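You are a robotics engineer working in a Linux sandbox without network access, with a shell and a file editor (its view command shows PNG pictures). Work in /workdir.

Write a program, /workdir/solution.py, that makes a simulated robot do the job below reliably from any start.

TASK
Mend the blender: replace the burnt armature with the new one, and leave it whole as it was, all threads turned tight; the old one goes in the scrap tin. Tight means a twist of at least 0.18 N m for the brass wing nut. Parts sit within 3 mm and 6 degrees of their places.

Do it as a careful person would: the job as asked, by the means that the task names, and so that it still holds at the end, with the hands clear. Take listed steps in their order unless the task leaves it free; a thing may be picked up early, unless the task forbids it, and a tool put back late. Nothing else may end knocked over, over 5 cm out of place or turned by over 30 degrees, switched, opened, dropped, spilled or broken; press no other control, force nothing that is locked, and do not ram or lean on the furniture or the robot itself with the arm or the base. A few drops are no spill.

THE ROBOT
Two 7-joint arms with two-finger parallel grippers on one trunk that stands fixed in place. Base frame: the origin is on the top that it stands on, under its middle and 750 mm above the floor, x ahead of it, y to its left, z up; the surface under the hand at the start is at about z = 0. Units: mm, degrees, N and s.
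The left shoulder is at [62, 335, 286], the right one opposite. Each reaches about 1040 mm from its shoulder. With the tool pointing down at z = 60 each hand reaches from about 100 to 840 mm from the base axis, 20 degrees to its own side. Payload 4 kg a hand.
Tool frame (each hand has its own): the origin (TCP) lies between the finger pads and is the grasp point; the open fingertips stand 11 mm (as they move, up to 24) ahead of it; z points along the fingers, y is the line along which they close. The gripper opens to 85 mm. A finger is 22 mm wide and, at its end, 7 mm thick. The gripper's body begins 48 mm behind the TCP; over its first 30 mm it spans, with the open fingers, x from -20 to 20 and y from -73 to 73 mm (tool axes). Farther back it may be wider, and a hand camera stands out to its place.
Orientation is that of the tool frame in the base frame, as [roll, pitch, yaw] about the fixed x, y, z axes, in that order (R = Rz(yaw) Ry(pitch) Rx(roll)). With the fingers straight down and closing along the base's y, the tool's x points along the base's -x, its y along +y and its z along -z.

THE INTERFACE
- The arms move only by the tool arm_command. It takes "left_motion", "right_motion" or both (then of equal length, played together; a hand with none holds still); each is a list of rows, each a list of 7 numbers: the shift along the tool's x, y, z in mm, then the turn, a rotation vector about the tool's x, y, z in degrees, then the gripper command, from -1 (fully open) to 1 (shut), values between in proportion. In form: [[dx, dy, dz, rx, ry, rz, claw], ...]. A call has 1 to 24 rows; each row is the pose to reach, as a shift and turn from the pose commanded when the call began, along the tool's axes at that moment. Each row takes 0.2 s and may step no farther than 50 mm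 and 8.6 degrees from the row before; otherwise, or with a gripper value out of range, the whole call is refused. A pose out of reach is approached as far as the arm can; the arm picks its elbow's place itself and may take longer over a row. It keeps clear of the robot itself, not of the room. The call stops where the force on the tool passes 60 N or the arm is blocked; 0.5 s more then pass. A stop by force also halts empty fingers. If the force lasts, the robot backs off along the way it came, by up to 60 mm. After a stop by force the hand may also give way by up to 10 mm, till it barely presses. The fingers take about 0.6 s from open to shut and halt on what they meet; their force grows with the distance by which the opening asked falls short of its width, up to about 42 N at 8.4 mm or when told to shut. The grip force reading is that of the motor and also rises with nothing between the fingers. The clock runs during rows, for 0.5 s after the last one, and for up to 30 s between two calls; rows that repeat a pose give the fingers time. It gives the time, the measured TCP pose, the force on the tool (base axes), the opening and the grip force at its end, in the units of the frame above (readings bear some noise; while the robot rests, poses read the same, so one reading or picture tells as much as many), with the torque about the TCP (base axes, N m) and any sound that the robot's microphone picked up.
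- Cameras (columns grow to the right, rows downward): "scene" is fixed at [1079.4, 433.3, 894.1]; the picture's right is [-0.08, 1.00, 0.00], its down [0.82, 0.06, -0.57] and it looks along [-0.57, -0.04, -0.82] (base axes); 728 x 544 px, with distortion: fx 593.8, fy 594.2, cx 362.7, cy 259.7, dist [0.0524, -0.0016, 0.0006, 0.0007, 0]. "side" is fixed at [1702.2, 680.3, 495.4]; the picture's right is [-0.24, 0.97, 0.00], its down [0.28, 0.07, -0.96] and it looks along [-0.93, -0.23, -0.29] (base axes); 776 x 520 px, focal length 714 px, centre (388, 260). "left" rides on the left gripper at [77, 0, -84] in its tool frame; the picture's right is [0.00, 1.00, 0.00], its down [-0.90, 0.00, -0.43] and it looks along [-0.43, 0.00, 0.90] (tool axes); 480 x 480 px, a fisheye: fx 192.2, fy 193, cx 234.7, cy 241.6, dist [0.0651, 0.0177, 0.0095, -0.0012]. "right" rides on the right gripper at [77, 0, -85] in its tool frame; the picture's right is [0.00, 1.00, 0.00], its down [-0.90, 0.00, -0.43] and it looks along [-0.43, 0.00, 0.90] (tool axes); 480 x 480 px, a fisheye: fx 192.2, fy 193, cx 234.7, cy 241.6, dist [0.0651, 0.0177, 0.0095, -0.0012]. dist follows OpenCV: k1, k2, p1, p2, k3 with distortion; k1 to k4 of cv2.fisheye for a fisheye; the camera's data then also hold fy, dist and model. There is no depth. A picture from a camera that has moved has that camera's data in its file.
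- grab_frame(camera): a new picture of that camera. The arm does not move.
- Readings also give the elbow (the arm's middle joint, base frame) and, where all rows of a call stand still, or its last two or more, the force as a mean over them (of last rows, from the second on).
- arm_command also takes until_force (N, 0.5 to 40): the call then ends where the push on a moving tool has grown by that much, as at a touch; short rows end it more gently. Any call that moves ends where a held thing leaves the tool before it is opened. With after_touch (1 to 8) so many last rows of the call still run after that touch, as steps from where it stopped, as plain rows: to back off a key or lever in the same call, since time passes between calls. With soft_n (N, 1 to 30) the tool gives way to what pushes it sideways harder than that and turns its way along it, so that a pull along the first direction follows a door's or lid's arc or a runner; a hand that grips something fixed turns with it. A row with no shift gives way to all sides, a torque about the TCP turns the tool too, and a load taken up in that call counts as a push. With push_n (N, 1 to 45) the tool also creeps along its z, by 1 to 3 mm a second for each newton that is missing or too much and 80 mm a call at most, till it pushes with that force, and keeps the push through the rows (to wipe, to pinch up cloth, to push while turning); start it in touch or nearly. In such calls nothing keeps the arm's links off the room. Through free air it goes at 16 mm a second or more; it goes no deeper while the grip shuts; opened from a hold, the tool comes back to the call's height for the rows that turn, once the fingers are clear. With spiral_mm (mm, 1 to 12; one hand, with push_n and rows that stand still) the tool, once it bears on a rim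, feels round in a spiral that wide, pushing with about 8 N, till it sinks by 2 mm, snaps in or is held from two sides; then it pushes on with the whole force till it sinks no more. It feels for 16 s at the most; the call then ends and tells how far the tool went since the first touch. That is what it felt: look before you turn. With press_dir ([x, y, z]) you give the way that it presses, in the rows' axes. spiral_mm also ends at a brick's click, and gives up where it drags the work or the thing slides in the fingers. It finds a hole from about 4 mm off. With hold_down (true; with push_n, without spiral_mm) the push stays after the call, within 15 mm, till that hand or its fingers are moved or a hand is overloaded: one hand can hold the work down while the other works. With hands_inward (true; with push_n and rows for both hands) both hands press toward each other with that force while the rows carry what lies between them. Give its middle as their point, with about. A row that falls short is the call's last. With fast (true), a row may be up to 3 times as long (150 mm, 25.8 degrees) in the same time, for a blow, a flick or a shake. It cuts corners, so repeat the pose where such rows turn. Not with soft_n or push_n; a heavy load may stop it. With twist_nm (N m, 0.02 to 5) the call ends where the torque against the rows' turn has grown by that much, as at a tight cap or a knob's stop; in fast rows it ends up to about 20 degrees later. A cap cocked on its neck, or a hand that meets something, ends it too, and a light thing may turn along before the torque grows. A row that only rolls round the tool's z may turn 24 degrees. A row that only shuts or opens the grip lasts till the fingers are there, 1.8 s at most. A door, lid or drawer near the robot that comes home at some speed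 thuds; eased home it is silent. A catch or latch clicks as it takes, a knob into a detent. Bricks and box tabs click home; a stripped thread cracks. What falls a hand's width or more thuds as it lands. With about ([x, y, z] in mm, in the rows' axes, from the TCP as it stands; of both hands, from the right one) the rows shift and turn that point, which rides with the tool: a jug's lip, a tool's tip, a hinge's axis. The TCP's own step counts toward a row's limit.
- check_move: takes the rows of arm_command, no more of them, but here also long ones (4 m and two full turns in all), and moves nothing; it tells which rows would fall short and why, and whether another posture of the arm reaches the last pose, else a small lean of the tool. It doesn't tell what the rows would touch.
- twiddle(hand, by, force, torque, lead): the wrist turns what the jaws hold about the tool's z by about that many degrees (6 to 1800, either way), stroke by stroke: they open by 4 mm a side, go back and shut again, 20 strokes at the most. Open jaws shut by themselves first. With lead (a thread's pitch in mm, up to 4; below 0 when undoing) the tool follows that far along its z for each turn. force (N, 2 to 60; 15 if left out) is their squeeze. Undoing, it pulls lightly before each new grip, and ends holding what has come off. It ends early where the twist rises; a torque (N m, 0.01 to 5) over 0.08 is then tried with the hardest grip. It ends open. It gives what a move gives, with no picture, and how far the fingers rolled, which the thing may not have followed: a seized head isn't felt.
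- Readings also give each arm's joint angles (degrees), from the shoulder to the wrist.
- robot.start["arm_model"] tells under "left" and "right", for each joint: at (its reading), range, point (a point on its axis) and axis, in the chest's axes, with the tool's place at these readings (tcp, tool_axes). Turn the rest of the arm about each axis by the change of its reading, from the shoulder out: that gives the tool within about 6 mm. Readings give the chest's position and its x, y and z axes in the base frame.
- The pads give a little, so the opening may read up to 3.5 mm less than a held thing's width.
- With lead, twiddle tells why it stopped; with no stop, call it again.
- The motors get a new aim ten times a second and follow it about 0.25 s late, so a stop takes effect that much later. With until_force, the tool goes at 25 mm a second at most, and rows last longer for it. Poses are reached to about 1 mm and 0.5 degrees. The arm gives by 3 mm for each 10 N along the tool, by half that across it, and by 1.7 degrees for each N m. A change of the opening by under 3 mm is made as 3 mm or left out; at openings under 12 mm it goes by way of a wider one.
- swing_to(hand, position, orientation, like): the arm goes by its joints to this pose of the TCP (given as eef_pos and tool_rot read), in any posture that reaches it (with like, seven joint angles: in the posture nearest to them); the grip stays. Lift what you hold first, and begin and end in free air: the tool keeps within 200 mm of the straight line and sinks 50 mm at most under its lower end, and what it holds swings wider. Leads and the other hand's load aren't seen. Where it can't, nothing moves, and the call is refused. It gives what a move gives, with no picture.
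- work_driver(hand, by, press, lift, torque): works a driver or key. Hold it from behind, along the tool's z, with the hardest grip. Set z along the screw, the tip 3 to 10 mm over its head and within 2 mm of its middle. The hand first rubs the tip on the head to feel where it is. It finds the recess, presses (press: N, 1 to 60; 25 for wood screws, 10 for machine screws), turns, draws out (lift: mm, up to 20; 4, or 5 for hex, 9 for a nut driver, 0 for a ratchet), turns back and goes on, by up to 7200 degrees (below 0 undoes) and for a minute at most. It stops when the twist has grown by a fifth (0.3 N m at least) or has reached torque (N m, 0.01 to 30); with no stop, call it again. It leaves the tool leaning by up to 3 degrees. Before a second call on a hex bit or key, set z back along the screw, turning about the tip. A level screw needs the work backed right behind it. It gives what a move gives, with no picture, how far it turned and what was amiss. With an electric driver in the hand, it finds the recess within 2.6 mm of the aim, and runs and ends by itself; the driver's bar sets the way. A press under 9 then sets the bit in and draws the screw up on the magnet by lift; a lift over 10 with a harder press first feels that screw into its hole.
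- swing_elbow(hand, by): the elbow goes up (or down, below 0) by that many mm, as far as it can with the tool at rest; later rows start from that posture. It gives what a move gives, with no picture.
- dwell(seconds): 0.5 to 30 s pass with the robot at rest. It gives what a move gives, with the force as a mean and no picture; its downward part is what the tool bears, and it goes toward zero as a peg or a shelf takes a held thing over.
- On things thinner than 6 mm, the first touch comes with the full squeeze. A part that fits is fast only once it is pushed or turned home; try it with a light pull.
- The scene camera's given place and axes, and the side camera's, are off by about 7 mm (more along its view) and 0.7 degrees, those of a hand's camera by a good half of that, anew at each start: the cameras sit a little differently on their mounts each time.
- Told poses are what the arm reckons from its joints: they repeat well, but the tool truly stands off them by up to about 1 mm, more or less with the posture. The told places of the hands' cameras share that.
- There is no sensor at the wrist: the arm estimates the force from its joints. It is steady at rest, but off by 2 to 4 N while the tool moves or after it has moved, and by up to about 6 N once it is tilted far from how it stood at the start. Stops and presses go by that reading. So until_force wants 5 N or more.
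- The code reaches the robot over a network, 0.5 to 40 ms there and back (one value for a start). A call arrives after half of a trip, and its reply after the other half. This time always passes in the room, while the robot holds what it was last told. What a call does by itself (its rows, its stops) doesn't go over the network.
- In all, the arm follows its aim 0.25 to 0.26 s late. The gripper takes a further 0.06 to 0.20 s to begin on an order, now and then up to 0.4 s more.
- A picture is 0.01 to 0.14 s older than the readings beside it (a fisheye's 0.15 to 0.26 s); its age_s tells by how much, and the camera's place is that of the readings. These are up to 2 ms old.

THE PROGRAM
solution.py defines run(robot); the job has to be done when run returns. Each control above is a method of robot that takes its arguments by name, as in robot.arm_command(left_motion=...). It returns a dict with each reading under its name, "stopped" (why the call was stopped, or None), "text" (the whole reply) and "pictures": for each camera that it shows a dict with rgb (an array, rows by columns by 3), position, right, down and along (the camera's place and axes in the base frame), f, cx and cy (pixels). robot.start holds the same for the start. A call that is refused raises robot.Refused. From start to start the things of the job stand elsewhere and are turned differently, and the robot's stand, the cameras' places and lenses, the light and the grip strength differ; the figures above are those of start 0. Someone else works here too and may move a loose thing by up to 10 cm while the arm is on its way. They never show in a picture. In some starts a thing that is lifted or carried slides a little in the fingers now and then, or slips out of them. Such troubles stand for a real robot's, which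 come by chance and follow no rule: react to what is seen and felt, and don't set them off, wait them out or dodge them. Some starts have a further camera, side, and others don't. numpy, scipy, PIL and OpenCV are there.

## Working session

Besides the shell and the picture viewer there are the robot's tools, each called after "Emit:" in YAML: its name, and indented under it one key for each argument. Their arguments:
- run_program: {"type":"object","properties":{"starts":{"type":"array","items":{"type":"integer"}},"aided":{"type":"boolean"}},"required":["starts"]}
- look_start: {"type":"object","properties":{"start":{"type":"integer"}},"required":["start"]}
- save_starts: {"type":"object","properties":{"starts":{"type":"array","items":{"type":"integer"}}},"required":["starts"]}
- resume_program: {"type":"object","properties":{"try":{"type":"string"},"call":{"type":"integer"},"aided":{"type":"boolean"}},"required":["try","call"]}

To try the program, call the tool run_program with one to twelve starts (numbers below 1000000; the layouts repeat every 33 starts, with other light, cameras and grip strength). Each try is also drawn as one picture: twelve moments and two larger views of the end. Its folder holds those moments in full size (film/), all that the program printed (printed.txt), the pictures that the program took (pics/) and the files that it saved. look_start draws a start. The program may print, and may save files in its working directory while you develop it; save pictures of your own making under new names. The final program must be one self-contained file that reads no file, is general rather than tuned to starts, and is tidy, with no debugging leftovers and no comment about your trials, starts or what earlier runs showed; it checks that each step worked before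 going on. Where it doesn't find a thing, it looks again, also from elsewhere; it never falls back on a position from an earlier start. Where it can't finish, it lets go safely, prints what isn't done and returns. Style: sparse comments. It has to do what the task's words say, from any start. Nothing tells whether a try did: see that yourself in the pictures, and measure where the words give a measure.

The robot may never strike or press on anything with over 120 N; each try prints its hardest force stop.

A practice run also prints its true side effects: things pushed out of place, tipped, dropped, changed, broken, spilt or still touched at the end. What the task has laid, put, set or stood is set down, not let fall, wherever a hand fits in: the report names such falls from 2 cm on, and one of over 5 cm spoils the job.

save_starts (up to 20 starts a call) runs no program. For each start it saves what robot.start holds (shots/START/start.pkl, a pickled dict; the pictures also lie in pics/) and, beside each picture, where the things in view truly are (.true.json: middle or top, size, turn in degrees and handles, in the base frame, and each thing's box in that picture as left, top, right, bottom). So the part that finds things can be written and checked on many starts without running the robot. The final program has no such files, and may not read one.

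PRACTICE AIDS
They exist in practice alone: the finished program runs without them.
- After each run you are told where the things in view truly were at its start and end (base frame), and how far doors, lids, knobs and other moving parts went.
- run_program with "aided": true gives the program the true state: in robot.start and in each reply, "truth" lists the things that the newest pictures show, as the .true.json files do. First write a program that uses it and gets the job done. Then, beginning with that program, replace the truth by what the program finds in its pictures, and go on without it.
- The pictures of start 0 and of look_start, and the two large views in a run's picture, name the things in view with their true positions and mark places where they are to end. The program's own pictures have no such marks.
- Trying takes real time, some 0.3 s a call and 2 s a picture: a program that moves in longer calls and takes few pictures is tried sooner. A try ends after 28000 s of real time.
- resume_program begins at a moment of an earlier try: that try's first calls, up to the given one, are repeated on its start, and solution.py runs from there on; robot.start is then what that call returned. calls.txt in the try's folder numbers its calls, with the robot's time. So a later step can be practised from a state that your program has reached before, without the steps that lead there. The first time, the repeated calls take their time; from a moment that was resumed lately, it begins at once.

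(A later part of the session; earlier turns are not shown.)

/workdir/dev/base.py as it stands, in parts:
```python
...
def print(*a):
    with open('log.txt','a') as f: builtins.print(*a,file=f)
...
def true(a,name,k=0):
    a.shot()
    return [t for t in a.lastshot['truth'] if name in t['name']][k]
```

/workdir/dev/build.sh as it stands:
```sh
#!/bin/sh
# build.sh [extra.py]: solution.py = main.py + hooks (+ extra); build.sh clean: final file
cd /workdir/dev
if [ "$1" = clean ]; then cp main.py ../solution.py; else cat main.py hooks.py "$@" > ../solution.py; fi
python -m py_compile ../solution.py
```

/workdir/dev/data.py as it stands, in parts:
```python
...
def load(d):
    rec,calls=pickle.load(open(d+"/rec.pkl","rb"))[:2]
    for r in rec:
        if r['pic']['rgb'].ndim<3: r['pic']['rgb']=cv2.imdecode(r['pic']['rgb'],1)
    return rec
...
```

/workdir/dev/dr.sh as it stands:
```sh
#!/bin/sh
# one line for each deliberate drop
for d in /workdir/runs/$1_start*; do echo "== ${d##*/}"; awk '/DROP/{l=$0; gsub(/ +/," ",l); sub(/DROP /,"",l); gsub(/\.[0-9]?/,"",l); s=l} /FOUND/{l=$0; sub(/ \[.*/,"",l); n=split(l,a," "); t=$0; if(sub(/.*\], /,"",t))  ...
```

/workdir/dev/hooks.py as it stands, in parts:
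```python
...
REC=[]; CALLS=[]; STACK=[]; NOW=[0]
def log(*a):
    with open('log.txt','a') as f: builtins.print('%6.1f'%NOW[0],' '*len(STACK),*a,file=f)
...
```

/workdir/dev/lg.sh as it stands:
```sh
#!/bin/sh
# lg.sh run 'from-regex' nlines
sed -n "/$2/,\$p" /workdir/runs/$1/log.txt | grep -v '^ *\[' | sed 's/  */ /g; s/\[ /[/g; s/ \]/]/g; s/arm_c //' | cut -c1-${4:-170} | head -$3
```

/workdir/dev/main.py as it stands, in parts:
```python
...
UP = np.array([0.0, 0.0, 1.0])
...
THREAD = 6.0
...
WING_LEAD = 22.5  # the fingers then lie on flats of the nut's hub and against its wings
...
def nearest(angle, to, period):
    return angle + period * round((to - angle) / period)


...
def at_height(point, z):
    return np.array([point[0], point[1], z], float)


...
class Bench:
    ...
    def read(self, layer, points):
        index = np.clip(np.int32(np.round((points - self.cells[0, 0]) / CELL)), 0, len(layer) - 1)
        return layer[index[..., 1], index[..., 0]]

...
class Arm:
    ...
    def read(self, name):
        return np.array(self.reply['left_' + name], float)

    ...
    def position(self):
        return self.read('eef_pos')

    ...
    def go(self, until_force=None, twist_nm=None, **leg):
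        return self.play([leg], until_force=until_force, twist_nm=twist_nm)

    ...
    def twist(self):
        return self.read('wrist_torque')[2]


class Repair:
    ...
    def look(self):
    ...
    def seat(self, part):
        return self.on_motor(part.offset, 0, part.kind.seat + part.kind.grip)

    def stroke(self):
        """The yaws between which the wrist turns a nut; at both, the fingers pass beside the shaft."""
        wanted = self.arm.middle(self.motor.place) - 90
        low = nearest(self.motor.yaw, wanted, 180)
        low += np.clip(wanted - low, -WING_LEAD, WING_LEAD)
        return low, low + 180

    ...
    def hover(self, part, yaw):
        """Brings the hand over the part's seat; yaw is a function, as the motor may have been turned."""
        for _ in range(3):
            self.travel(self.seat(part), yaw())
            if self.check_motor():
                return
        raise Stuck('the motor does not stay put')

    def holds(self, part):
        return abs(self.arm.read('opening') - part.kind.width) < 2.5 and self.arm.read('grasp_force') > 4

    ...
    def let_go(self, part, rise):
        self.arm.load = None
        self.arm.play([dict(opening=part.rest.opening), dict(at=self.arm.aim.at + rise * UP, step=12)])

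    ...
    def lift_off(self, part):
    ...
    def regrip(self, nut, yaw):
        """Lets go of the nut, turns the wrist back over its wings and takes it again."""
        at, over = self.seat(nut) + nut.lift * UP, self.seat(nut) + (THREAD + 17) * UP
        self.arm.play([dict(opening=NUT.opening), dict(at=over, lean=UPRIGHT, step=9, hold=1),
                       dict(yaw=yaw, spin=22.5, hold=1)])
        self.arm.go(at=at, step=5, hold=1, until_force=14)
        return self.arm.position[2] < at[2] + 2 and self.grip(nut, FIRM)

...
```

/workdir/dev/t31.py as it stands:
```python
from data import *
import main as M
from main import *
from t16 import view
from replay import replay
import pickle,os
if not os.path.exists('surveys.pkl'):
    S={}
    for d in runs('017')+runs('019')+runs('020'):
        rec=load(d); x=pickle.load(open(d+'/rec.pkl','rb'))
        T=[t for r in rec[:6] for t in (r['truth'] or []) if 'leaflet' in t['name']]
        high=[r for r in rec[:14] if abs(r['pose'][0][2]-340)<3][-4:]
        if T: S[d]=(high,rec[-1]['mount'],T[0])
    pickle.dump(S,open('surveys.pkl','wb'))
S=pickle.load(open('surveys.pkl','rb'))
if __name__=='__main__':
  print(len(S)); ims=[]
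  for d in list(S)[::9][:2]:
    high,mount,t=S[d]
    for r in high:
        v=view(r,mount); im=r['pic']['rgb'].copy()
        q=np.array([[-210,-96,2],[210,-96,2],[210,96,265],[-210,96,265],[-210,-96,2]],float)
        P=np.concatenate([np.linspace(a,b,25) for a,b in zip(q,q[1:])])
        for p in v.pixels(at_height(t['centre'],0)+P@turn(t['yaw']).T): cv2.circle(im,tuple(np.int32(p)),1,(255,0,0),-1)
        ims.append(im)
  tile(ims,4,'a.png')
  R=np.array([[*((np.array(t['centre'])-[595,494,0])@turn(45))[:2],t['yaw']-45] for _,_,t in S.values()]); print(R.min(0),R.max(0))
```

```bash
cd /workdir && cat dev/hooks.py 2>/dev/null | head -120; cat dev/data.py; cat dev/t43.py
```

```text
# ---- development hooks ----
import pickle, builtins, traceback, time
np.set_printoptions(suppress=True, precision=1, linewidth=250)
REC=[]; CALLS=[]; STACK=[]; NOW=[0]
def log(*a):
    with open('log.txt','a') as f: builtins.print('%6.1f'%NOW[0],' '*len(STACK),*a,file=f)
def fmt(x):
    if isinstance(x,Part): return x.name
    if isinstance(x,Sighting): return '<%.2f %s %.1f>'%x
    if isinstance(x,Look): return x.colour.__name__
    if isinstance(x,(tuple,list)): return '('+','.join(fmt(y) for y in x[:5])+')'
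    if isinstance(x,float): return '%.2f'%x
    if isinstance(x,View) or callable(x): return '.'
    return str(x)
def wrap(cls,name,quiet=False):
    f=getattr(cls,name)
    def g(s,*a,**k):
        d=name+' '+' '.join(x.colour.__name__ if isinstance(x,Look) else fmt(x) for x in a)
        if not quiet: log('>',d)
        mute=bool(STACK) and STACK[-1].startswith(('search','motor_'))
        STACK.append(d)
        try: r=f(s,*a,**k)
        except Exception as e: STACK.pop(); log('EXC',name,repr(e)); raise
        STACK.pop()
        if r is not None and not mute: log('=',d if quiet else name,fmt(r))
        if name=='find': log('FOUND',a[0].name,a[0].rest.tilt,a[0].place,'%.0f'%a[0].yaw,'TRUE',[(t['centre'],t['tilt']) for t in REC[-1]['truth'] or [] if a[0].name.split()[-1] in t['name'] and apart(np.array(t['centre']),a[0].place)<70])
        if name=='measure_motor': log('MOTOR',fmt(s.motor),s.mount.round(2).tolist())
        return r
    setattr(cls,name,g)
for n in 'find_motor measure_motor find_tin find park pick take_off unscrew scrap put_on insert screw_down tighten press_home withdraw retrieve stand_up seize lay_down lift_off find_spare check_scrapped'.split():
    if hasattr(Repair,n): wrap(Repair,n)
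for n in 'check_motor seen_in_hand free_spot plan_grip plan_turn plan_scrap is_bare tin_stands wings touch'.split():
    if hasattr(Repair,n): wrap(Repair,n,True)
for n in 'locate search'.split(): wrap(View,n,True)
class Spy:
    def __init__(s,r): s._r=r; s.start=r.start; s.Refused=r.Refused; s.last=r.start
    def __getattr__(s,n):
        def g(**k):
            r=getattr(s._r,n)(**k)
            if n=='check_move': log('? check',r['text'][:150]); CALLS.append(dict(r))
            elif n=='grab_frame':
                pic=dict(r['pictures'][k['camera']]); pic['rgb']=cv2.imencode('.png',pic['rgb'])[1]; l=s.last
                REC.append(dict(tag=' / '.join(STACK),pic=pic,truth=r.get('truth'),pose=(np.array(l['left_eef_pos']),Rotation.from_euler('xyz',l['left_tool_rot'],degrees=True).as_matrix()),w=l['left_opening'],t=l['t'],mount=JOB[0].mount))
                log('. pic',len(REC)-1)
            else:
                s.last=r; NOW[0]=r['t']; CALLS.append({a:b for a,b in r.items() if a!='pictures'})
                ex=[x for x in r['text'].split('\n') if x and not x.startswith(('t:','left_','right_','chest','left joints','right joints','stops so')) and 'as was asked' not in x and 'amount asked' not in x]
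                log('. #%d'%(len(CALLS)+len(REC)),n[:5],np.array(r['left_eef_pos']),'y%.0f'%((r['left_tool_rot'][2]+180)%360-360),'F',np.array(r['left_ft_force']),'Tz',r['left_wrist_torque'][2],'w',r['left_opening'],'g%.0f'%r['left_grasp_force'],'STOP' if r['stopped'] else '',*(['!!',ex] if ex else []))
            return r
        return g
JOB=[]
_init=Repair.__init__
def _i(s,r): JOB[:]=[s]; _init(s,r)
Repair.__init__=_i
_run=run
def run(robot):
    try: _run(Spy(robot))
    except Exception: log(traceback.format_exc()); builtins.print(traceback.format_exc()[-600:])
    finally: pickle.dump((REC,CALLS,dict(robot.start)),open('rec.pkl','wb'))
import pickle,glob,cv2,numpy as np
np.set_printoptions(suppress=True,precision=2,linewidth=200)
def load(d):
    rec,calls=pickle.load(open(d+"/rec.pkl","rb"))[:2]
    for r in rec:
        if r['pic']['rgb'].ndim<3: r['pic']['rgb']=cv2.imdecode(r['pic']['rgb'],1)
    return rec
def runs(pat='01[23]'): return sorted(glob.glob(f'/workdir/runs/{pat}_start*'),key=lambda d:int(d.split('start')[-1]))
def tile(ims,cols,name):
    h=max(i.shape[0] for i in ims); w=max(i.shape[1] for i in ims)
    m=np.zeros((h*((len(ims)+cols-1)//cols),w*cols,3),np.uint8)
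    for k,i in enumerate(ims):
        if i.ndim==2: i=np.dstack([i]*3)
        m[k//cols*h:k//cols*h+i.shape[0],k%cols*w:k%cols*w+i.shape[1]]=np.clip(i,0,255)
    cv2.imwrite('/workdir/pics/'+name,m[...,::-1])
from t31 import *
import time,sys,collections
class FR:
    start=dict(left_eef_pos=[408,475,337],left_tool_rot=[-180,0,-180],**{'left_joint angles':[0,0,0,0,0,0,-143]})
    def check_move(s,**k): return dict(text='')
rng=np.random.default_rng(0)
def job(d):
    high,mount,t=S[d]; J=Repair(FR()); J.motor=Sighting(1,np.array([595,494,0.]),-135)
    J.bench=Bench(J.motor.place,Views(view(r,mount) for r in high))
    J.tin=Sighting(1,np.array([771,657,0.]),45); J.obstacles['tin']=J.tin.place+slab(44,44,0,82)@turn(45).T; J.obstacles[J.burnt]=J.tin.place+drum(70,100,125)
    a=[t for r in high for t in r['truth'] if t['name']=='new armature'][0]; J.block=J.new.place=at_height(a['centre'],10); J.obstacles['block']=at_height(J.block,0)+drum(43,0,25)
    return J
class Sim(Repair):
    def find(s,p): s.n+=1; p.rest=s.state[0]; p.place=s.state[1]; p.yaw=s.state[2]
    def seize(s,p,yaw,lean): s.arm.aim=Aim(p.place+70*UP,yaw,lean,0); s.g=(yaw,lean); s.arm.load=p; return True
    def travel(s,tcp,yaw,z=None,lean=UPRIGHT): s.arm.aim=Aim(tcp,yaw,lean,0)
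    def touch(s,t): return 0
    def is_bare(s,*a): return True
    def seen_in_hand(s,*a): return 0
    def let_go(s,p,r): s.arm.load=None
    def lay_down(s,p,turning):
        r,_,y=s.state; Repair.lay_down(s,p,turning)
        if turning:
            t=r.tilt+np.linalg.norm(s.arm.aim.lean)-r.lean
            s.state=(p.kind if t>-40 else min(p.rests[1:],key=lambda q:abs(q.tilt-t)),p.place,s.arm.aim.yaw)
            if p.kind is FAN and t>-100: s.state=(p.kind,)+s.state[1:]
        else: s.state=(r,p.place,y+s.arm.aim.yaw-s.g[0])
if __name__=='__main__':
  C=collections.Counter()
  for d in list(S)[int(sys.argv[1])::6]:
    J=job(d); J.__class__=Sim; J.arm.go=lambda **k:True
    for p in J.covers:
        J.arm.aim=Aim(J.seat(p),J.stroke()[1] if p.kind is NUT else -135,UPRIGHT,20); p.yaw=J.arm.aim.yaw-22.5*(p.kind is NUT); J.park(p)
    for k in range(12):
        p=J.covers[k%6]; keep=p.place,p.yaw; H=widened(J.heights(p,0),5)
        while True:
            r=p.rests[rng.integers(len(p.rests))]; r=r if r.tilt else p.kind; p.rest=r
            q=J.motor.place+rng.uniform(50,200)*heading(rng.uniform(0,360)); y=rng.uniform(-300,60)
            if J.bench.read(H,q+p.outline(y)).max()<1 and (J.bench.read(J.bench.bare,q) or J.from_plate(q)<10): break
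        q[2]=8*(J.from_plate(q)<0); J.state=(r,q,y); J.n=0; t0=time.time()
        try: J.stand_up(p); C[(p.name[-7:],r.tilt,J.n)]+=1
        except Stuck as e: print(d[-6:],p.name,r.tilt,'uv',((q-J.motor.place)@turn(45)).round(),'n',J.n,e,'%.0fs'%(time.time()-t0))
        p.place,p.yaw=keep; p.rest=p.kind; J.arm.load=None
  print(sorted(C.items()))
```

```bash
cd /workdir && dev/dr.sh 023 | cut -c1-150 | grep -v "=> ok" ; ls runs | tail -12
```

```text
== 023_start0
 696 bracket park [469 494 228 ] 80/62 80/? 80/? 80/? 80/? 80/? 80/? 80/? 80/? 80/? 80/? => FAILED bracket the bracket could not be stood up []
1812 first nut put_on [565 467 200 ] => FAILED first nut the rows must be a list of 1 to 24 entries []
1879 slinger put_on [521 549 200 ] => FAILED slinger the slinger is nowhere to be seen [([455, 516, 31], 170)]
== 023_start1
 968 second nut put_on [441 337 200 ] 90/? 0/? 0/? 0/? 0/? 0/? 0/? 0/? 0/? => FAILED second nut the second nut could not be stood up []
1473 first nut insert [567 474 152] MOVED MOVED MOVED MOVED MOVED MOVED MOVED MOVED MOVED MOVED MOVED MOVED MOVED MOVED MOVED MOVED MOVED MOVED MOVED 
2997 coupler lay_down [486 571 136] => FAILED coupler row 1 steps farther than a row can; nothing moved []
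== 023_start2
 602 second nut park [513 535 200 ] 128 128 128 128 128 128 128 128 128 => FAILED second nut the second nut could not be stood up [([498, 401, 8], 0),
== 023_start3
== 023_start4
 76 coupler park [599 486 200 ] => FAILED coupler the coupler is nowhere to be seen [([454, 673, -734], 90)]
1438 fan check_motor [591 500 206 ] => FAILED fan the fan is nowhere to be seen [([596, 529, 106], 90)]
1757 bracket seen_in_hand [392 390 76 ] 0 => FAILED bracket the bracket is nowhere to be seen [([592, 500, 117], 2)]
2344 second nut lay_down [543 366 91] 0 => FAILED second nut the second nut is nowhere to be seen [([605, 309, 8], 0), ([608, 530, 142], 2)]
2943 first nut put_on [590 392 200 ] 90 0 => FAILED first nut the first nut is nowhere to be seen [([576, 471, 139], 2), ([609, 530, 142], 2)]
3688 slinger seen_in_hand [648 394 45] 0 => FAILED slinger the slinger does not go on [([591, 500, 147], 2)]
== 023_start5
 670 bracket park [534 299 116 ] => FAILED bracket the bracket is nowhere to be seen [([1204, 280, -739], 80)]
1613 second nut insert [618 518 173] MOVED MOVED => FAILED second nut the second nut is nowhere to be seen [([496, 394, 8], 0), ([606, 508, 138], 0)]
2192 slinger put_on [648 390 89] 0 => FAILED slinger the slinger is nowhere to be seen [([583, 484, 120], 0)]
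== 023_start6
1012 bracket seen_in_hand [614 662 76] 80 80 80 80 80 80 80 80 80 => FAILED bracket the bracket could not be stood up [([591, 672, 11], 80)]
1642 second nut insert [540 529 169] => FAILED second nut the second nut is nowhere to be seen [([590, 343, 8], 0), ([541, 529, 138], 0)]
2441 slinger lay_down [666 498 114] 0 => FAILED slinger the slinger is nowhere to be seen [([549, 497, 120], 0)]
== 023_start7
 372 first nut park [473 477 200 ] 128 128 128 128 128 128 128 128 128 => FAILED first nut the first nut could not be stood up [([524, 307, 6], 128), 
1962 coupler put_on [594 494 200 ] => FAILED coupler the arm does not get through [([1927, 123, -734], 90)]
022_start22
022_start24
022_start25
022_start30
023_start0
023_start1
023_start2
023_start3
023_start4
023_start5
023_start6
023_start7
```

```bash
cd /workdir && dev/lg.sh 023_start5 '^ *1613.*DROP' 60 150 | grep -v "pic\|locate"
```

```text
1613.0 DROP second wing nut insert [618.6 518.2 173.9]
1615.0 . #879 [618.6 518.5 169.1] y-112 F [0.1 0.1 0.] Tz -0.03 w 17.3 g0 
1615.0 EXC insert Slipped('a part has slipped out of the fingers')
1615.0 > retrieve second wing nut
1616.9 . #880 [618.6 518.5 169.1] y-112 F [0.1 0.2 0.1] Tz 0.0 w 22.1 g0 
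1616.9 > lift_off second wing nut
1617.6 . #881 [618.6 518.5 169.1] y-112 F [0.1 0.3 0.2] Tz -0.02 w 22.1 g0 
1619.3 . #882 [618.6 518.7 200.4] y-135 F [-0.3 0.2 0.] Tz -0.39 w 22.1 g0 
1620.2 . #883 [618.6 518.6 200.4] y-135 F [-0.3 0.2 0.] Tz -0.36 w 22.1 g0 
1620.2 = check_motor True
1620.2 > unscrew second wing nut
1621.0 . #885 [618.6 518.6 200.3] y-135 F [-0.3 0.3 -0.1] Tz -0.37 w 22.1 g0 
1621.7 . #886 [618.6 518.6 200.3] y-135 F [-0.3 0.2 -0.1] Tz -0.39 w 22.1 g0 
1622.7 . #887 [618.6 518.6 200.3] y-135 F [-0.3 0.3 0.] Tz -0.38 w 22.1 g0 
1622.7 = check_motor True
1623.6 . #889 [618.6 518.6 200.3] y-135 F [-0.3 0.3 0.] Tz -0.37 w 22.1 g0 
1623.6 = wings second wing nut 92.00
1626.9 . #891 [618.6 518.7 173.5] y-246 F [0. 0.4 -0.1] Tz -0.22 w 22.1 g0 
1628.4 . #892 [618.7 518.2 156.2] y-245 F [0. 1.1 -0.9] Tz 0.14 w 22.1 g0 
1629.6 . #893 [618.5 518. 156.3] y-245 F [-1.2 1.3 0.2] Tz 0.04 w 12.5 g27 
1632.1 . #894 [625.5 524.6 162.8] y-124 F [2.6 3.1 -2.7] Tz -0.3 w 3.5 g0 STOP !! ['stopped in row 7 (left hand): the held thing left the tool; the co
1633.7 . #895 [626.9 523.7 163.9] y-124 F [3.6 -0.4 1.] Tz -0.11 w 22.4 g0 
1635.2 . #896 [617.3 516.6 200.] y-135 F [1. 0.7 -0.9] Tz -0.2 w 22.1 g0 
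1636.1 . #897 swing [618.7 518.3 199.5] y-135 F [-0.1 0. 0.3] Tz -0.1 w 22.1 g0 
1637.0 . #898 [619. 518.2 199.8] y-135 F [-0.1 -0.1 0.3] Tz -0.11 w 22.1 g0 
1637.0 > measure_motor <0.12 [594.6 494.2 0.] -135.0>
1640.6 . #900 [594.9 494.5 340.1] y-73 F [1.1 1.5 -0.3] Tz -0.18 w 22.1 g0 
1641.5 . #901 [594.8 494.1 340.4] y-73 F [1.2 1.4 -0.3] Tz -0.16 w 22.1 g0 
1643.4 . #903 [587.2 488.1 339.8] y-42 F [1.2 0.9 -0.4] Tz -0.14 w 22.1 g0 
1644.3 . #904 [587.3 488.1 339.7] y-42 F [1.2 0.9 -0.4] Tz -0.14 w 22.1 g0 
1646.0 . #906 [586.7 488.6 340.7] y-132 F [0.3 0. -1.4] Tz -0.04 w 22.1 g0 
1646.9 . #907 [587. 487.8 340.] y-132 F [-0.6 0.9 -0.7] Tz -0.12 w 22.1 g0 
1648.9 . #909 [587.2 488.1 339.6] y-222 F [-0.7 0.7 -1.4] Tz -0.2 w 22.1 g0 
1649.8 . #910 [587.3 488.1 339.7] y-222 F [-0.8 0.7 -1.4] Tz -0.2 w 22.1 g0 
1651.8 . #912 [587.3 488.2 339.8] y-306 F [2.1 -1. 0.3] Tz -0.25 w 22.1 g0 
1652.7 . #913 [587.2 488.2 340.] y-305 F [2.4 -0.9 0.4] Tz -0.27 w 22.1 g0 
1655.4 . #915 [586.9 488.7 199.7] y-305 F [1.2 -0.2 1.2] Tz -0.04 w 22.1 g0 
1656.3 . #916 [587.1 488.7 200.2] y-305 F [1.2 -0.1 1.2] Tz -0.02 w 22.1 g0 
1658.1 . #918 [588. 488.5 200.8] y-222 F [-0.4 -0.9 0.3] Tz -0.21 w 22.1 g0 
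1659.0 . #919 [587.6 489.4 200.] y-222 F [-0.7 0.1 -0.7] Tz -0.12 w 22.1 g0 
1660.7 . #921 [588.2 488.1 200.3] y-132 F [0.7 0.4 -0.8] Tz -0.14 w 22.1 g0 
1661.6 . #922 [587.4 488.8 199.4] y-132 F [-0.2 0.1 0.3] Tz -0.08 w 22.1 g0 
```

```bash
cd /workdir && for s in 022_start22 022_start24 022_start30; do grep -B9 "= unscrew True" runs/$s/log.txt | sed 's/  */ /g; s/arm_c //' | cut -c1-110 | grep -v "w 22"; done; grep -A3 "^ *1632.1" runs/023_start5/log.txt | head -1 | cut -c1-600
```

```text
 226.3 . #123 [571.6 470.5 155.5] y-293 F [ 0.2 -2.4 0.1] Tz -0.02 w 12.8 g24 
 229.1 . #124 [570.3 469.8 154.9] y-113 F [-4. 0.4 -2.5] Tz 0.03 w 12.8 g25 
 236.4 . #127 [571.4 470.3 155.9] y-293 F [-0.4 -0.1 1.1] Tz 0.0 w 12.8 g25 
 239.2 . #128 [573. 468.6 162. ] y-113 F [ 0.3 -1.4 4.1] Tz -0.05 w 12.8 g25 
 240.0 . #129 [571.1 470.3 156.4] y-113 F [-0.5 -1. 1.4] Tz -0.02 w 12.8 g25 
 241.2 . #130 [571.1 470.2 156.4] y-113 F [ 0.2 -0.5 1.8] Tz -0.03 w 12.8 g19 
 241.2 = unscrew True
--
 376.2 . #194 [619.7 518.6 155.5] y-293 F [ 1.5 -0.6 1. ] Tz -0.1 w 12.8 g25 
 379.1 . #195 [619. 518. 154.9] y-112 F [-3.3 1.9 -4.5] Tz -0.08 w 12.8 g25 
 386.6 . #198 [619.5 517.9 156.4] y-293 F [-0.1 -0.7 -0.6] Tz 0.02 w 12.8 g25 
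 389.5 . #199 [621. 516.6 162.7] y-113 F [-0.7 -2.2 2.5] Tz 0.06 w 12.8 g25 
 390.2 . #200 [621.1 516.8 162.7] y-113 F [-2.4 -3.7 7.5] Tz 0.07 w 12.8 g24 
 391.8 . #201 [621.5 516.5 162.9] y-113 F [-1.1 -2.2 0.6] Tz 0.05 w 12.8 g18 
 391.8 = unscrew True
 235.7 . #123 [570.3 470.7 155.2] y-293 F [0.4 0. 1.8] Tz 0.19 w 12.8 g26 
 239.2 . #124 [570.2 470.6 155.6] y-112 F [-1.4 -2.5 1.6] Tz -0.04 w 12.8 g26 
 246.4 . #127 [570.6 470.7 155.8] y-293 F [1.2 0. 1.4] Tz 0.12 w 12.8 g27 
 250.0 . #128 [570.4 470.7 162.4] y-113 F [-1.1 -0.1 1. ] Tz -0.08 w 12.8 g27 
 250.7 . #129 [570.3 470.5 162.2] y-113 F [-2. 0. 6.7] Tz -0.09 w 12.8 g27 
 252.3 . #130 [569.9 470.7 162.2] y-113 F [-1.7 1.2 -0.7] Tz -0.06 w 12.8 g20 
 252.3 = unscrew True
--
 394.2 . #194 [618.4 518.7 155.6] y-293 F [-1.1 1.1 2.4] Tz 0.2 w 12.8 g27 
 397.9 . #195 [618.6 518.6 156.3] y-113 F [-0.6 0.2 1.2] Tz 0.16 w 12.8 g27 
 405.1 . #198 [618.2 518.7 155.7] y-293 F [1.7 0. 1.2] Tz -0.03 w 12.8 g26 
 409.6 . #199 [618.5 518.8 159.3] y-113 F [-0.4 1. 0.7] Tz -0.06 w 12.8 g26 
 410.3 . #200 [618.3 518.5 156.4] y-113 F [-1. 0. 3.3] Tz 0.05 w 12.8 g26 
 411.5 . #201 [618.3 518.5 156.4] y-113 F [-0.7 0.3 4.1] Tz 0.06 w 12.8 g20 
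 411.5 = unscrew True
 223.3 . #122 [570.5 470.6 155.3] y-292 F [ 2. -0.2 -0.2] Tz -0.15 w 12.8 g30 
 226.1 . #123 [570.1 470.2 155.8] y-112 F [-3.3 0.9 0.3] Tz -0.13 w 12.8 g31 
 232.9 . #126 [570.7 471.1 156.1] y-292 F [ 0.8 -1.3 1.1] Tz -0.11 w 12.8 g31 
 235.7 . #127 [570.9 469.5 161. ] y-112 F [-3.3 -2.5 -4.8] Tz -0.18 w 12.8 g31 
 236.4 . #128 [570.8 469.6 159.5] y-112 F [-4.4 -2.5 -1.3] Tz -0.11 w 12.8 g30 
 238.1 . #129 [570.6 469.4 160. ] y-112 F [-3.7 -0.8 -3.2] Tz -0.16 w 12.8 g20 
 238.1 = unscrew True
--
 369.9 . #193 [618.8 518.7 155.3] y-292 F [ 1.4 -1.5 0.2] Tz 0.01 w 12.8 g30 
 372.8 . #194 [618.1 518. 155.6] y-112 F [-3.5 -0.9 0. ] Tz 0.1 w 12.8 g30 
 379.5 . #197 [618.8 518.8 156.2] y-292 F [-0.6 -0.5 1.8] Tz 0.04 w 12.8 g30 
 382.4 . #198 [618.8 518.3 162.1] y-112 F [-1.8 0.4 -2. ] Tz -0.14 w 12.8 g30 
 383.1 . #199 [618.2 518.5 156.6] y-112 F [-1.2 -2.5 1. ] Tz -0.06 w 12.8 g30 
 384.4 . #200 [618.2 518.5 156.6] y-112 F [ 0.4 -1.8 0.7] Tz -0.06 w 12.8 g20 
 384.4 = unscrew True
1632.1      . #894 arm_c [625.5 524.6 162.8] y-124 F [ 2.6  3.1 -2.7] Tz -0.3 w 3.5 g0 STOP !! ['stopped in row 7 (left hand): the held thing left the tool; the commanded pose is now the measured one']
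```

```bash
cd /workdir && dev/lg.sh 023_start1 '^ *1473.*DROP' 900 130 | grep -v "pic\|locate" | grep -A5 "= wings" | grep -v "w 22" | head -50
```

```text
1487.1 = wings first wing nut 96.00
1492.3 . #803 [567. 474.4 156.2] y-242 F [2.2 -1.5 -0.1] Tz -0.1 w 12.4 g26 
1494.8 . #804 [570.3 481.3 162.6] y-119 F [1.9 -0.5 1.2] Tz -0.2 w 3.6 g0 STOP !! ['stopped in row 7 (left hand): the held thing l
--
1548.7 = wings first wing nut 96.00
1554.2 . #847 [555.1 469.5 156.4] y-242 F [1.8 -1.4 1.2] Tz -0.16 w 12.8 g30 
1557.0 . #848 [556.9 477.2 161.1] y-126 F [1.5 -1.1 1.] Tz -0.16 w 3.6 g0 STOP !! ['stopped in row 6 (left hand): the held thing l
--
1610.6 = wings first wing nut 99.00
1613.6 . #889 [542.1 465.2 173.7] y-238 F [0. -2.4 0.4] Tz -0.12 w 21.6 g0 
1615.1 . #890 [541.8 465.2 155.9] y-238 F [1.3 -2.1 -0.6] Tz -0.09 w 21.6 g0 
1616.2 . #891 [541.8 465.1 156.1] y-239 F [0.7 -1.8 -0.6] Tz -0.24 w 12.8 g29 
1619.0 . #892 [546.9 473.4 162.3] y-124 F [4.7 -1.2 -2.8] Tz -0.12 w 3.6 g0 STOP !! ['stopped in row 7 (left hand): the held thing
--
1672.2 = wings first wing nut 98.50
1676.7 . #934 [532.2 462.5 156.3] y-239 F [1.9 -1.3 -0.6] Tz -0.09 w 21.6 g0 
1677.8 . #935 [532.3 462.6 156.4] y-240 F [1.4 -1.2 -0.2] Tz -0.43 w 12.8 g28 
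1680.4 . #936 [535.9 470. 161.2] y-130 F [1.7 -0.3 2.4] Tz -0.07 w 3.6 g0 STOP !! ['stopped in row 6 (left hand): the held thing l
1681.6 . #937 [537.5 469.2 161.] y-130 F [5.8 -0.2 2.2] Tz -0.16 w 21.6 g0 
--
1734.0 = wings first wing nut 95.50
1737.0 . #977 [521. 458.6 173.6] y-242 F [1.9 -2.2 1.9] Tz -0.14 w 21.6 g0 
1738.5 . #978 [521. 458.8 156.4] y-242 F [2.1 -0.7 1.3] Tz -0.09 w 21.6 g0 
1739.4 . #979 [520.6 458.5 156.4] y-242 F [0.6 -2. 1.] Tz -0.15 w 12.8 g29 
1742.1 . #980 [525.2 465.3 162.1] y-132 F [1.7 0.7 2.3] Tz -0.06 w 3.1 g0 STOP !! ['stopped in row 6 (left hand): the held thing l
--
1795.6 = wings first wing nut 95.50
1801.2 . #1023 [510.1 455.1 156.] y-242 F [0.9 -1.2 1.5] Tz -0.14 w 12.8 g27 
1803.9 . #1024 [512.4 463. 163.4] y-123 F [1.2 -0.6 2.6] Tz 0.1 w 4.4 g0 STOP !! ['stopped in row 7 (left hand): the held thing le
--
1858.9 = wings first wing nut 96.00
1864.2 . #1067 [497.7 451.4 156.2] y-242 F [-0.5 -0.8 1.2] Tz -0.08 w 12.8 g25 
1867.0 . #1068 [501.7 456.8 162.] y-131 F [3.6 -1.4 1.8] Tz -0.1 w 4.4 g0 STOP !! ['stopped in row 6 (left hand): the held thing l
--
1920.6 = wings first wing nut 96.00
1926.1 . #1111 [486.5 446.5 156.4] y-242 F [0.2 -2.1 2.4] Tz -0.18 w 12.8 g25 
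1928.9 . #1112 [491.8 453.1 162.4] y-129 F [3.5 -1. 0.2] Tz -0.05 w 4.8 g0 STOP !! ['stopped in row 6 (left hand): the held thing 
--
1981.9 = wings first wing nut 96.50
1984.9 . #1153 [476.7 443.2 172.9] y-241 F [1.9 -1.3 1.1] Tz -0.16 w 21.6 g0 
1986.4 . #1154 [477.1 443.5 156.7] y-241 F [1.5 -1.7 0.2] Tz 0.02 w 21.6 g0 
1987.3 . #1155 [476.6 443.2 156.7] y-242 F [0. -1.9 0.4] Tz -0.28 w 12.8 g29 
1990.0 . #1156 [481.5 449.3 162.4] y-126 F [1.1 -0.8 0.7] Tz -0.05 w 2.7 g0 STOP !! ['stopped in row 7 (left hand): the held thing
--
2043.2 = wings first wing nut 93.50
2048.6 . #1199 [465.5 439.6 156.4] y-244 F [0.9 -3.3 0.1] Tz -0.03 w 12.8 g28 
2051.5 . #1200 [470.3 443.9 161.9] y-131 F [2. -1. 0.8] Tz -0.14 w 4.0 g0 STOP !! ['stopped in row 6 (left hand): the held thing l
--
2104.7 = wings first wing nut 94.50
2110.3 . #1243 [454.5 434.4 156.6] y-243 F [0.2 -2.4 1.2] Tz -0.26 w 12.8 g28 
```

```bash
cd /workdir && cat > dev/x5.py <<'EOF'

def truth(s,word):
    s.look(); return [(t['centre'],t.get('turn'),t['tilt']) for t in REC[-1]['truth'] or [] if word in t['name']]
def trial(s):
    arm=s.arm; nut=s.nuts[1]
    assert s.lift_off(nut)
    for variant in 'ABAB':
        s.hover(nut,lambda:s.stroke()[1])
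        arm.go(at=s.seat(nut)+(THREAD+15)*UP,step=5,hold=1)
        arm.load=None; arm.go(opening=22,hold=5)
        wings=s.wings(nut); low,high=s.stroke()
        log('TEST',variant,'wings',wings,truth(s,'nut'))
        if wings is None: return
        free=False
        if variant=='A':
            ok=s.regrip(nut,nearest(wings+WING_LEAD,low+70,180)); at=arm.aim.at; z=arm.position[2]
            arm.go(at=at+4*UP,step=1,hold=3); free=arm.position[2]-z>2.2
            log('TEST pulled',ok,arm.position[2]-z,arm.read('ft_force'))
            arm.go(at=at)
        if not free:
            yaw=nearest(wings-WING_LEAD,high-70,180)
            ok=s.regrip(nut,yaw); at=arm.aim.at; z=arm.position[2]
            r=arm.go(at=at-UP,yaw=yaw-90,spin=10,twist_nm=0.5,hold=1)
            log('TEST in',ok,r,arm.position[2]-z,arm.read('ft_force'),arm.twist())
            r=arm.go(at=at+4*UP,yaw=yaw+60,spin=10,twist_nm=0.5,hold=1)
            log('TEST out',r,arm.position[2]-z,arm.read('ft_force'),arm.twist(),arm.aim.yaw-yaw,arm.read('opening'))
            free=arm.position[2]-z>2.2
        if not free: s.let_go(nut,40); log('TEST not free',truth(s,'nut')); return
        arm.go(at=at_height(arm.aim.at,200),step=3,until_force=15)
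        log('TEST up',arm.read('opening'),truth(s,'nut'))
        if not s.holds(nut): return
        arm.load=nut
_steps=Repair.steps
Repair.steps=lambda s:_steps(s)[:5]+[('x',trial,(s,))]
EOF
dev/build.sh x5.py
```

```text
(no output)
```

Emit:
run_program:
  starts: [1,5]
  aided: true

```text
start 1: the program ran to its end; ended at 367 s after 227 calls; force stops 0; side effects: none; picture: runs/024_start1/film.png
truly, at the start (base frame, mm): new armature middle [322.0, 375.0, 78.0], turned 33.0 degrees; cream cooling fan middle [595.0, 494.0, 106.0], turned 45.0 degrees; top bracket middle [595.0, 494.0, 108.0], turned 45.0 degrees; red water slinger middle [595.0, 494.0, 138.0], turned 45.0 degrees; black jar coupler middle [595.0, 494.0, 155.0], turned 45.0 degrees; brass wing nut middle [571.0, 470.0, 132.0], turned 45.0 degrees; brass wing nut middle [619.0, 518.0, 132.0], turned 45.0 degrees; burnt armature middle [595.0, 494.0, 90.0], turned 45.0 degrees; mixer tray top [771.0, 657.0, 4.0], turned 45.0 degrees; blender leaflet middle [417.0, 726.0, 133.0], turned 42.0 degrees
truly, at the end (base frame, mm): new armature middle [322.0, 375.0, 78.0], turned 33.0 degrees; cream cooling fan middle [595.0, 494.0, 106.0], turned 45.0 degrees; top bracket middle [595.0, 494.0, 108.0], turned 45.0 degrees; red water slinger middle [655.0, 395.0, 5.0], turned -45.0 degrees; black jar coupler middle [515.0, 579.0, 12.0], turned 135.0 degrees; brass wing nut middle [571.0, 470.0, 132.0], turned 45.0 degrees; brass wing nut middle [500.0, 404.0, 8.0], turned -78.0 degrees; burnt armature middle [595.0, 494.0, 90.0], turned 45.0 degrees; mixer tray top [771.0, 657.0, 4.0], turned 45.0 degrees; blender motor frame middle [595.0, 494.0, 69.0], turned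 45.0 degrees; wooden armature block middle [322.0, 375.0, 12.0], turned 33.0 degrees; blender leaflet middle [417.0, 726.0, 133.0], turned 42.0 degrees
The blender is mended.

start 5: the program ran to its end; ended at 362 s after 227 calls; force stops 0; side effects: none; picture: runs/024_start5/film.png
truly, at the start (base frame, mm): new armature middle [370.0, 333.0, 78.0], turned 63.0 degrees; cream cooling fan middle [595.0, 494.0, 106.0], turned 45.0 degrees; top bracket middle [595.0, 494.0, 108.0], turned 45.0 degrees; red water slinger middle [595.0, 494.0, 138.0], turned 45.0 degrees; black jar coupler middle [595.0, 494.0, 155.0], turned 45.0 degrees; brass wing nut middle [571.0, 470.0, 132.0], turned 45.0 degrees; brass wing nut middle [619.0, 518.0, 132.0], turned 45.0 degrees; burnt armature middle [595.0, 494.0, 90.0], turned 45.0 degrees; mixer tray top [771.0, 657.0, 4.0], turned 45.0 degrees; blender leaflet middle [434.0, 728.0, 133.0], turned 46.0 degrees; blender motor frame middle [595.0, 494.0, 69.0], turned 45.0 degrees; wooden armature block middle [370.0, 333.0, 12.0], turned 63.0 degrees
truly, at the end (base frame, mm): new armature middle [370.0, 333.0, 78.0], turned 63.0 degrees; cream cooling fan middle [595.0, 495.0, 106.0], turned 45.0 degrees; top bracket middle [594.0, 494.0, 108.0], turned 45.0 degrees; red water slinger middle [654.0, 395.0, 5.0], turned -45.0 degrees; black jar coupler middle [515.0, 574.0, 12.0], turned 135.0 degrees; brass wing nut middle [570.0, 470.0, 132.0], turned 45.0 degrees; brass wing nut middle [500.0, 405.0, 8.0], turned -76.0 degrees; burnt armature middle [595.0, 495.0, 90.0], turned 45.0 degrees; mixer tray top [771.0, 657.0, 4.0], turned 45.0 degrees; blender motor frame middle [594.0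, 494.0, 69.0], turned 45.0 degrees; wooden armature block middle [370.0, 333.0, 12.0], turned 63.0 degrees; blender leaflet middle [434.0, 728.0, 133.0], turned 46.0 degrees
The blender is mended.
```

```bash
cd /workdir && for s in 1 5; do grep TEST runs/024_start$s/log.txt | cut -c1-200; done; dev/lg.sh 024_start1 '> lift_off second' 400 120 | tail -32 | grep -v pic
```

```text
 250.9  TEST A wings 44.5 [([571.0, 470.0, 132.0], None, 0), ([619.0, 518.0, 138.0], None, 0)]
 259.1  TEST pulled True 4.0 [-0.1 -1.3 -0.9]
 264.3  TEST up 12.8 [([571.0, 470.0, 132.0], None, 0), ([618.0, 518.0, 181.0], None, 0)]
 277.8  TEST B wings 45.0 [([571.0, 470.0, 132.0], None, 0), ([619.0, 518.0, 138.0], None, 0)]
 285.2  TEST in True True -0.19999999999998863 [-2.1 -0.7 -0.3] -0.12
 288.9  TEST out True 4.300000000000011 [-0.4 -1.2  0.3] -0.03 60.0 12.8
 293.1  TEST up 12.8 [([571.0, 470.0, 132.0], None, 0), ([618.0, 519.0, 181.0], None, 0)]
 304.3  TEST A wings 89.5 [([571.0, 470.0, 132.0], None, 0), ([619.0, 518.0, 138.0], None, 0)]
 312.0  TEST pulled True 4.5 [ 2.2 -1.9  1.4]
 317.2  TEST up 12.8 [([571.0, 470.0, 132.0], None, 0), ([619.0, 518.0, 182.0], None, 0)]
 330.0  TEST B wings 43.5 [([571.0, 470.0, 132.0], None, 0), ([619.0, 518.0, 138.0], None, 0)]
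 337.7  TEST in True True -0.29999999999998295 [ 1.9 -2.   0.8] 0.0
 341.4  TEST out True 4.200000000000017 [ 1.9 -1.3 -0.5] -0.08 60.0 12.8
 345.9  TEST up 12.8 [([571.0, 470.0, 132.0], None, 0), ([619.0, 518.0, 181.0], None, 0)]
 247.7  TEST A wings 43.0 [([570.0, 470.0, 132.0], None, 0), ([619.0, 519.0, 138.0], None, 0)]
 256.0  TEST pulled True 4.300000000000011 [1.1 0.3 0.8]
 261.1  TEST up 12.5 [([570.0, 470.0, 132.0], None, 0), ([618.0, 519.0, 181.0], None, 0)]
 274.7  TEST B wings 45.0 [([570.0, 470.0, 132.0], None, 0), ([619.0, 519.0, 138.0], None, 0)]
 281.8  TEST in True True -0.30000000000001137 [-0.1  0.4  2.7] -0.01
 285.6  TEST out True 4.5 [ 0.2  0.6 -0.3] -0.05 60.0 12.8
 289.8  TEST up 12.8 [([570.0, 470.0, 132.0], None, 0), ([618.0, 518.0, 181.0], None, 0)]
 301.1  TEST A wings 90.5 [([570.0, 470.0, 132.0], None, 0), ([619.0, 519.0, 138.0], None, 0)]
 308.6  TEST pulled True 3.700000000000017 [ 1.5  1.6 -0.4]
 313.8  TEST up 12.8 [([570.0, 470.0, 132.0], None, 0), ([618.0, 518.0, 181.0], None, 0)]
 326.4  TEST B wings 45.0 [([570.0, 470.0, 132.0], None, 0), ([618.0, 519.0, 138.0], None, 0)]
 333.5  TEST in True True -0.29999999999998295 [-0.8  1.7  4.1] -0.05
 337.2  TEST out True 3.9000000000000057 [ 0.7 -0.2  0. ] -0.02 60.0 12.8
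 341.5  TEST up 12.8 [([570.0, 470.0, 132.0], None, 0), ([618.0, 518.0, 181.0], None, 0)]
 330.0 . #206 [618.3 518.7 200.4] y-134 F [0.7 -1.6 -0.2] Tz -0.07 w 22.1 g0 
 330.0 TEST B wings 43.5 [([571.0, 470.0, 132.0], None, 0), ([619.0, 518.0, 138.0], None, 0)]
 332.1 . #208 [618.7 518.3 173.2] y-159 F [0.8 -0.3 -0.1] Tz -0.03 w 22.1 g0 
 333.7 . #209 [618.7 518.2 156.3] y-159 F [0.2 -1.9 1.3] Tz -0.11 w 22.1 g0 
 334.8 . #210 [618.7 518.2 156.2] y-159 F [-0.2 -1.6 1.3] Tz -0.11 w 12.4 g28 
 337.7 . #211 [618.6 518. 155.9] y-249 F [1.9 -2. 0.8] Tz 0.0 w 12.4 g27 
 337.7 TEST in True True -0.29999999999998295 [1.9 -2. 0.8] 0.0
 341.4 . #212 [618.9 518.6 160.4] y-99 F [1.9 -1.3 -0.5] Tz -0.08 w 12.8 g27 
 341.4 TEST out True 4.200000000000017 [1.9 -1.3 -0.5] -0.08 60.0 12.8
 344.9 . #213 [618.7 518.1 200.] y-99 F [1.7 -2.6 -1.6] Tz -0.1 w 12.8 g27 
 345.9 . #214 [618.7 517.9 199.8] y-99 F [1.7 -2.5 -1.6] Tz -0.09 w 12.8 g27 
 345.9 TEST up 12.8 [([571.0, 470.0, 132.0], None, 0), ([619.0, 518.0, 181.0], None, 0)]
 345.9 > withdraw 
 345.9 > park second wing nut
 345.9 = free_spot second wing nut (((261.00,[0. 0. 0.]),(216.00,[0. 0. 0.])),((171.00,[0. 0. 0.]),(126.00,[0. 0. 0.])),
 351.3 . #216 [499.9 404. 200.4] y-279 F [0.6 -1.8 -0.8] Tz -0.12 w 12.8 g27 
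 352.0 . #217 [499.9 404. 200.5] y-279 F [0.1 -1.6 -0.9] Tz 0.0 w 12.8 g27 
 352.9 . #218 [499.9 404. 200.5] y-279 F [-0.1 -1.7 -1.1] Tz 0.0 w 12.8 g27 
 352.9 = is_bare [499.8 404. 0.] 14 True
 354.5 . #220 [500.1 404.2 86.6] y-279 F [0.4 -2. 0.8] Tz 0.03 w 12.8 g27 
 356.6 . #221 [499.6 404.1 46.9] y-279 F [1.3 -2.4 0.5] Tz 0.01 w 12.8 g27 
 357.5 . #222 [499.7 404.3 46.8] y-279 F [1.2 -2.4 0.5] Tz 0.0 w 12.8 g27 
 357.5 = seen_in_hand second wing nut 22.50 0.11
 360.2 . #224 [500.6 404.4 26.5] y-279 F [1. -3.1 -0.2] Tz 0.01 w 12.8 g27 STOP
 360.2 = touch [499.8 404. 26.5] 0.00
 361.9 . #225 [499.4 404.1 61.5] y-279 F [1. -0.7 -0.1] Tz 0.04 w 22.1 g0 
 362.9 . #226 [499.4 404. 61.5] y-279 F [1.3 -0.8 -0.1] Tz 0.04 w 31.9 g0 
 366.6 . #227 [499.6 403.9 300.2] y-279 F [1.8 -1.2 0.1] Tz -0.14 w 31.9 g0 
```

```bash
cd /workdir && cat dev/t40.py dev/t41.py | head -50; grep -n "leant\|hardest" runs/023_start*/log.txt | sed 's/  */ /g' | cut -c1-260 | head -20; python - <<'EOF'
import json,glob
f=sorted(glob.glob('/workdir/shots/20[0-3]/pics/*scene*.true.json')+glob.glob('/workdir/shots/20[0-3]/*scene*.true.json'))
d=json.load(open(f[0])); print([t for t in (d if isinstance(d,list) else d['things']) if 'block' in t['name']])
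EOF
grep -c "check_motor False" runs/022_start*/log.txt | tr '\n' ' '
```

```text
from data import *
from main import *
import sys
for d in runs(sys.argv[1]):
    calls=[c for c in pickle.load(open(d+'/rec.pkl','rb'))[1] if 'left_elbow' in c]
    z=np.array([c['left_elbow'][2] for c in calls]); print(d[-10:],'min',z.min(),'pct',np.percentile(z,[1,5,50]))
    last=-99
    for i,c in enumerate(calls):
        if z[i]<330 and i-last>8:
            last=i
            R=Rotation.from_euler('xyz',c['left_tool_rot'],degrees=True).as_matrix(); w=np.array(c['left_eef_pos'])-HAND_LENGTH*R[:,2]
            print('   t',c['t'],'tcp',np.round(c['left_eef_pos']),'lean %.0f'%np.degrees(np.arccos(-R[2,2])),'wrist',w.round(),'%.0f'%np.linalg.norm(w-SHOULDER),'elbow',np.round(c['left_elbow']),np.round(c['left_joint angles']))
from data import *
from main import *
for d in runs('021'):
    calls=[c for c in pickle.load(open(d+'/rec.pkl','rb'))[1] if 'left_elbow' in c]
    for i,c in enumerate(calls):
        if 'leant' in c['text'] or (c['stopped'] and ('60' in c['stopped'] or 'blocked' in c['stopped'])):
          for c in calls[i-1:i+1]:
            R=Rotation.from_euler('xyz',c['left_tool_rot'],degrees=True).as_matrix(); w=np.array(c['left_eef_pos'])-HAND_LENGTH*R[:,2]
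            print(d[-2:],'t',c['t'],'tcp',np.round(c['left_eef_pos']),'lean %.0f'%np.degrees(np.arccos(-R[2,2])),'wrist',w.round(),'%.0f'%np.linalg.norm(w-SHOULDER),'elbow',np.round(c['left_elbow']),np.round(c['left_joint angles']),'R elbow',np.round(c['right_elbow']),np.round(c['right_eef_pos']))
          print(c['stopped'])
    E=np.array([c['left_elbow'] for c in calls]); print('min elbow x,y',E[E[:,0].argmin()],E[E[:,1].argmin()], 'min dist axis',np.hypot(E[:,0],E[:,1]).min())
for d in runs('022'):
    calls=[c for c in pickle.load(open(d+'/rec.pkl','rb'))[1] if 'left_elbow' in c]
    E=np.array([c['left_elbow'] for c in calls]); print(d[-3:],'min elbow x,y',E[E[:,0].argmin()],E[E[:,1].argmin()],E[E[:,1].argmax()], 'min dist axis %.0f'%np.hypot(E[:,0],E[:,1]).min(),np.round(calls[-1]['right_elbow']),np.round(calls[-1]['right_eef_pos']))
runs/023_start7/log.txt:1167:1517.9 . #850 arm_c [272.6 400.5 241. ] y-162 F [-0.2 1.6 0.7] Tz 0.11 w 85.2 g0 !! ['the left upper arm leant on something, up to 39 N', 'hardest press of base, trunk or arm so far: 38 N']
runs/023_start7/log.txt:1168:1518.9 . #851 swing [273.2 397.1 239.6] y-162 F [0.8 1.1 1.5] Tz 0.1 w 85.2 g0 STOP !! ['the left upper arm leant on something, up to 44 N', 'hardest press of base, trunk or arm so far: 39 N', 'stopped (left hand): the arm was bloc
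runs/023_start7/log.txt:1169:1519.8 . #852 arm_c [273.3 397.1 239.6] y-162 F [0.7 1. 1.5] Tz 0.09 w 85.2 g0 !! ['hardest press of base, trunk or arm so far: 39 N']
runs/023_start7/log.txt:1172:1532.0 . #854 arm_c [299.9 437.7 137.7] y-46 F [ 1. -0.1 2.3] Tz 0.08 w 85.2 g0 !! ['hardest press of base, trunk or arm so far: 39 N']
runs/023_start7/log.txt:1173:1532.9 . #855 arm_c [299.8 437.9 138.1] y-46 F [1.1 0.4 2. ] Tz 0.09 w 85.2 g0 !! ['hardest press of base, trunk or arm so far: 39 N']
runs/023_start7/log.txt:1175:1537.0 . #857 arm_c [358.9 437. 138.1] y-136 F [-1.1 0.9 1.5] Tz 0.16 w 85.2 g0 !! ['hardest press of base, trunk or arm so far: 39 N']
runs/023_start7/log.txt:1176:1537.9 . #858 arm_c [358.8 437. 138. ] y-136 F [-1.4 1.7 1.5] Tz 0.16 w 85.2 g0 !! ['hardest press of base, trunk or arm so far: 39 N']
runs/023_start7/log.txt:1178:1542.1 . #860 arm_c [357.4 378.3 137.7] y-226 F [-0.9 -1. 2.8] Tz 0.03 w 85.2 g0 !! ['hardest press of base, trunk or arm so far: 39 N']
runs/023_start7/log.txt:1179:1543.0 . #861 arm_c [357.4 378.6 138.2] y-226 F [-0.5 -1.3 2.9] Tz 0.03 w 85.2 g0 !! ['hardest press of base, trunk or arm so far: 39 N']
runs/023_start7/log.txt:1181:1546.7 . #863 arm_c [304. 374.4 138.1] y-306 F [-0.3 -0.4 1.7] Tz 0.21 w 85.2 g0 !! ['hardest press of base, trunk or arm so far: 39 N']
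runs/023_start7/log.txt:1182:1547.6 . #864 arm_c [304. 374.5 137.7] y-306 F [-0.7 -0.5 1.2] Tz 0.15 w 85.2 g0 !! ['hardest press of base, trunk or arm so far: 39 N']
runs/023_start7/log.txt:1189:1551.3 . #866 arm_c [304. 374.5 137.7] y-306 F [-0.6 -0.5 1.3] Tz 0.16 w 42.0 g0 !! ['hardest press of base, trunk or arm so far: 39 N']
runs/023_start7/log.txt:1190:1556.3 . #867 arm_c [329.3 407.9 90.4] y-194 F [0.9 2.1 2. ] Tz 0.06 w 42.0 g0 !! ['hardest press of base, trunk or arm so far: 39 N']
runs/023_start7/log.txt:1191:1557.2 . #868 arm_c [329.4 408.2 90.7] y-194 F [1. 2.1 1.9] Tz 0.06 w 42.0 g0 !! ['hardest press of base, trunk or arm so far: 39 N']
runs/023_start7/log.txt:1194:1558.8 . #870 arm_c [328.4 408.1 90.8] y-194 F [ 0.7 2.6 -0.4] Tz 0.04 w 42.0 g0 !! ['hardest press of base, trunk or arm so far: 39 N']
runs/023_start7/log.txt:1195:1560.9 . #871 arm_c [328.8 408.1 55.6] y-194 F [0.5 1.2 1.6] Tz -0.03 w 42.0 g0 !! ['hardest press of base, trunk or arm so far: 39 N']
runs/023_start7/log.txt:1196:1562.0 . #872 arm_c [328.8 408.1 55.6] y-194 F [0.3 0.8 0.8] Tz -0.01 w 26.4 g18 !! ['hardest press of base, trunk or arm so far: 39 N']
runs/023_start7/log.txt:1197:1562.9 . #873 arm_c [328.6 407.9 76.2] y-194 F [0.2 0.1 0.1] Tz 0.0 w 26.4 g18 !! ['hardest press of base, trunk or arm so far: 39 N']
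runs/023_start7/log.txt:1198:1563.8 . #874 arm_c [328.8 407.7 75.8] y-194 F [-0.3 -0.1 0. ] Tz 0.0 w 26.4 g18 !! ['hardest press of base, trunk or arm so far: 39 N']
runs/023_start7/log.txt:1203:1566.2 . #876 arm_c [335.5 395.3 228.3] y-194 F [ 0.2 0.1 -1.4] Tz -0.02 w 26.4 g18 !! ['hardest press of base, trunk or arm so far: 39 N']
[{'name': 'wooden armature block', 'centre': [550.0, 286.0, 12.0], 'size': [60.0, 60.0, 24.0], 'yaw': 78.0, 'tilt': 0, 'foot_top_z': [0.0, 24.0], 'box': [240, 286, 282, 315]}]
runs/022_start100/log.txt:0 runs/022_start103/log.txt:0 runs/022_start104/log.txt:0 runs/022_start108/log.txt:0 runs/022_start109/log.txt:0 runs/022_start110/log.txt:0 runs/022_start111/log.txt:0 runs/022_start17/log.txt:0 runs/022_start22/log.txt:0 runs/022_start24/log.txt:0 runs/022_start25/log.txt:0 runs/022_start30/log.txt:0 
```

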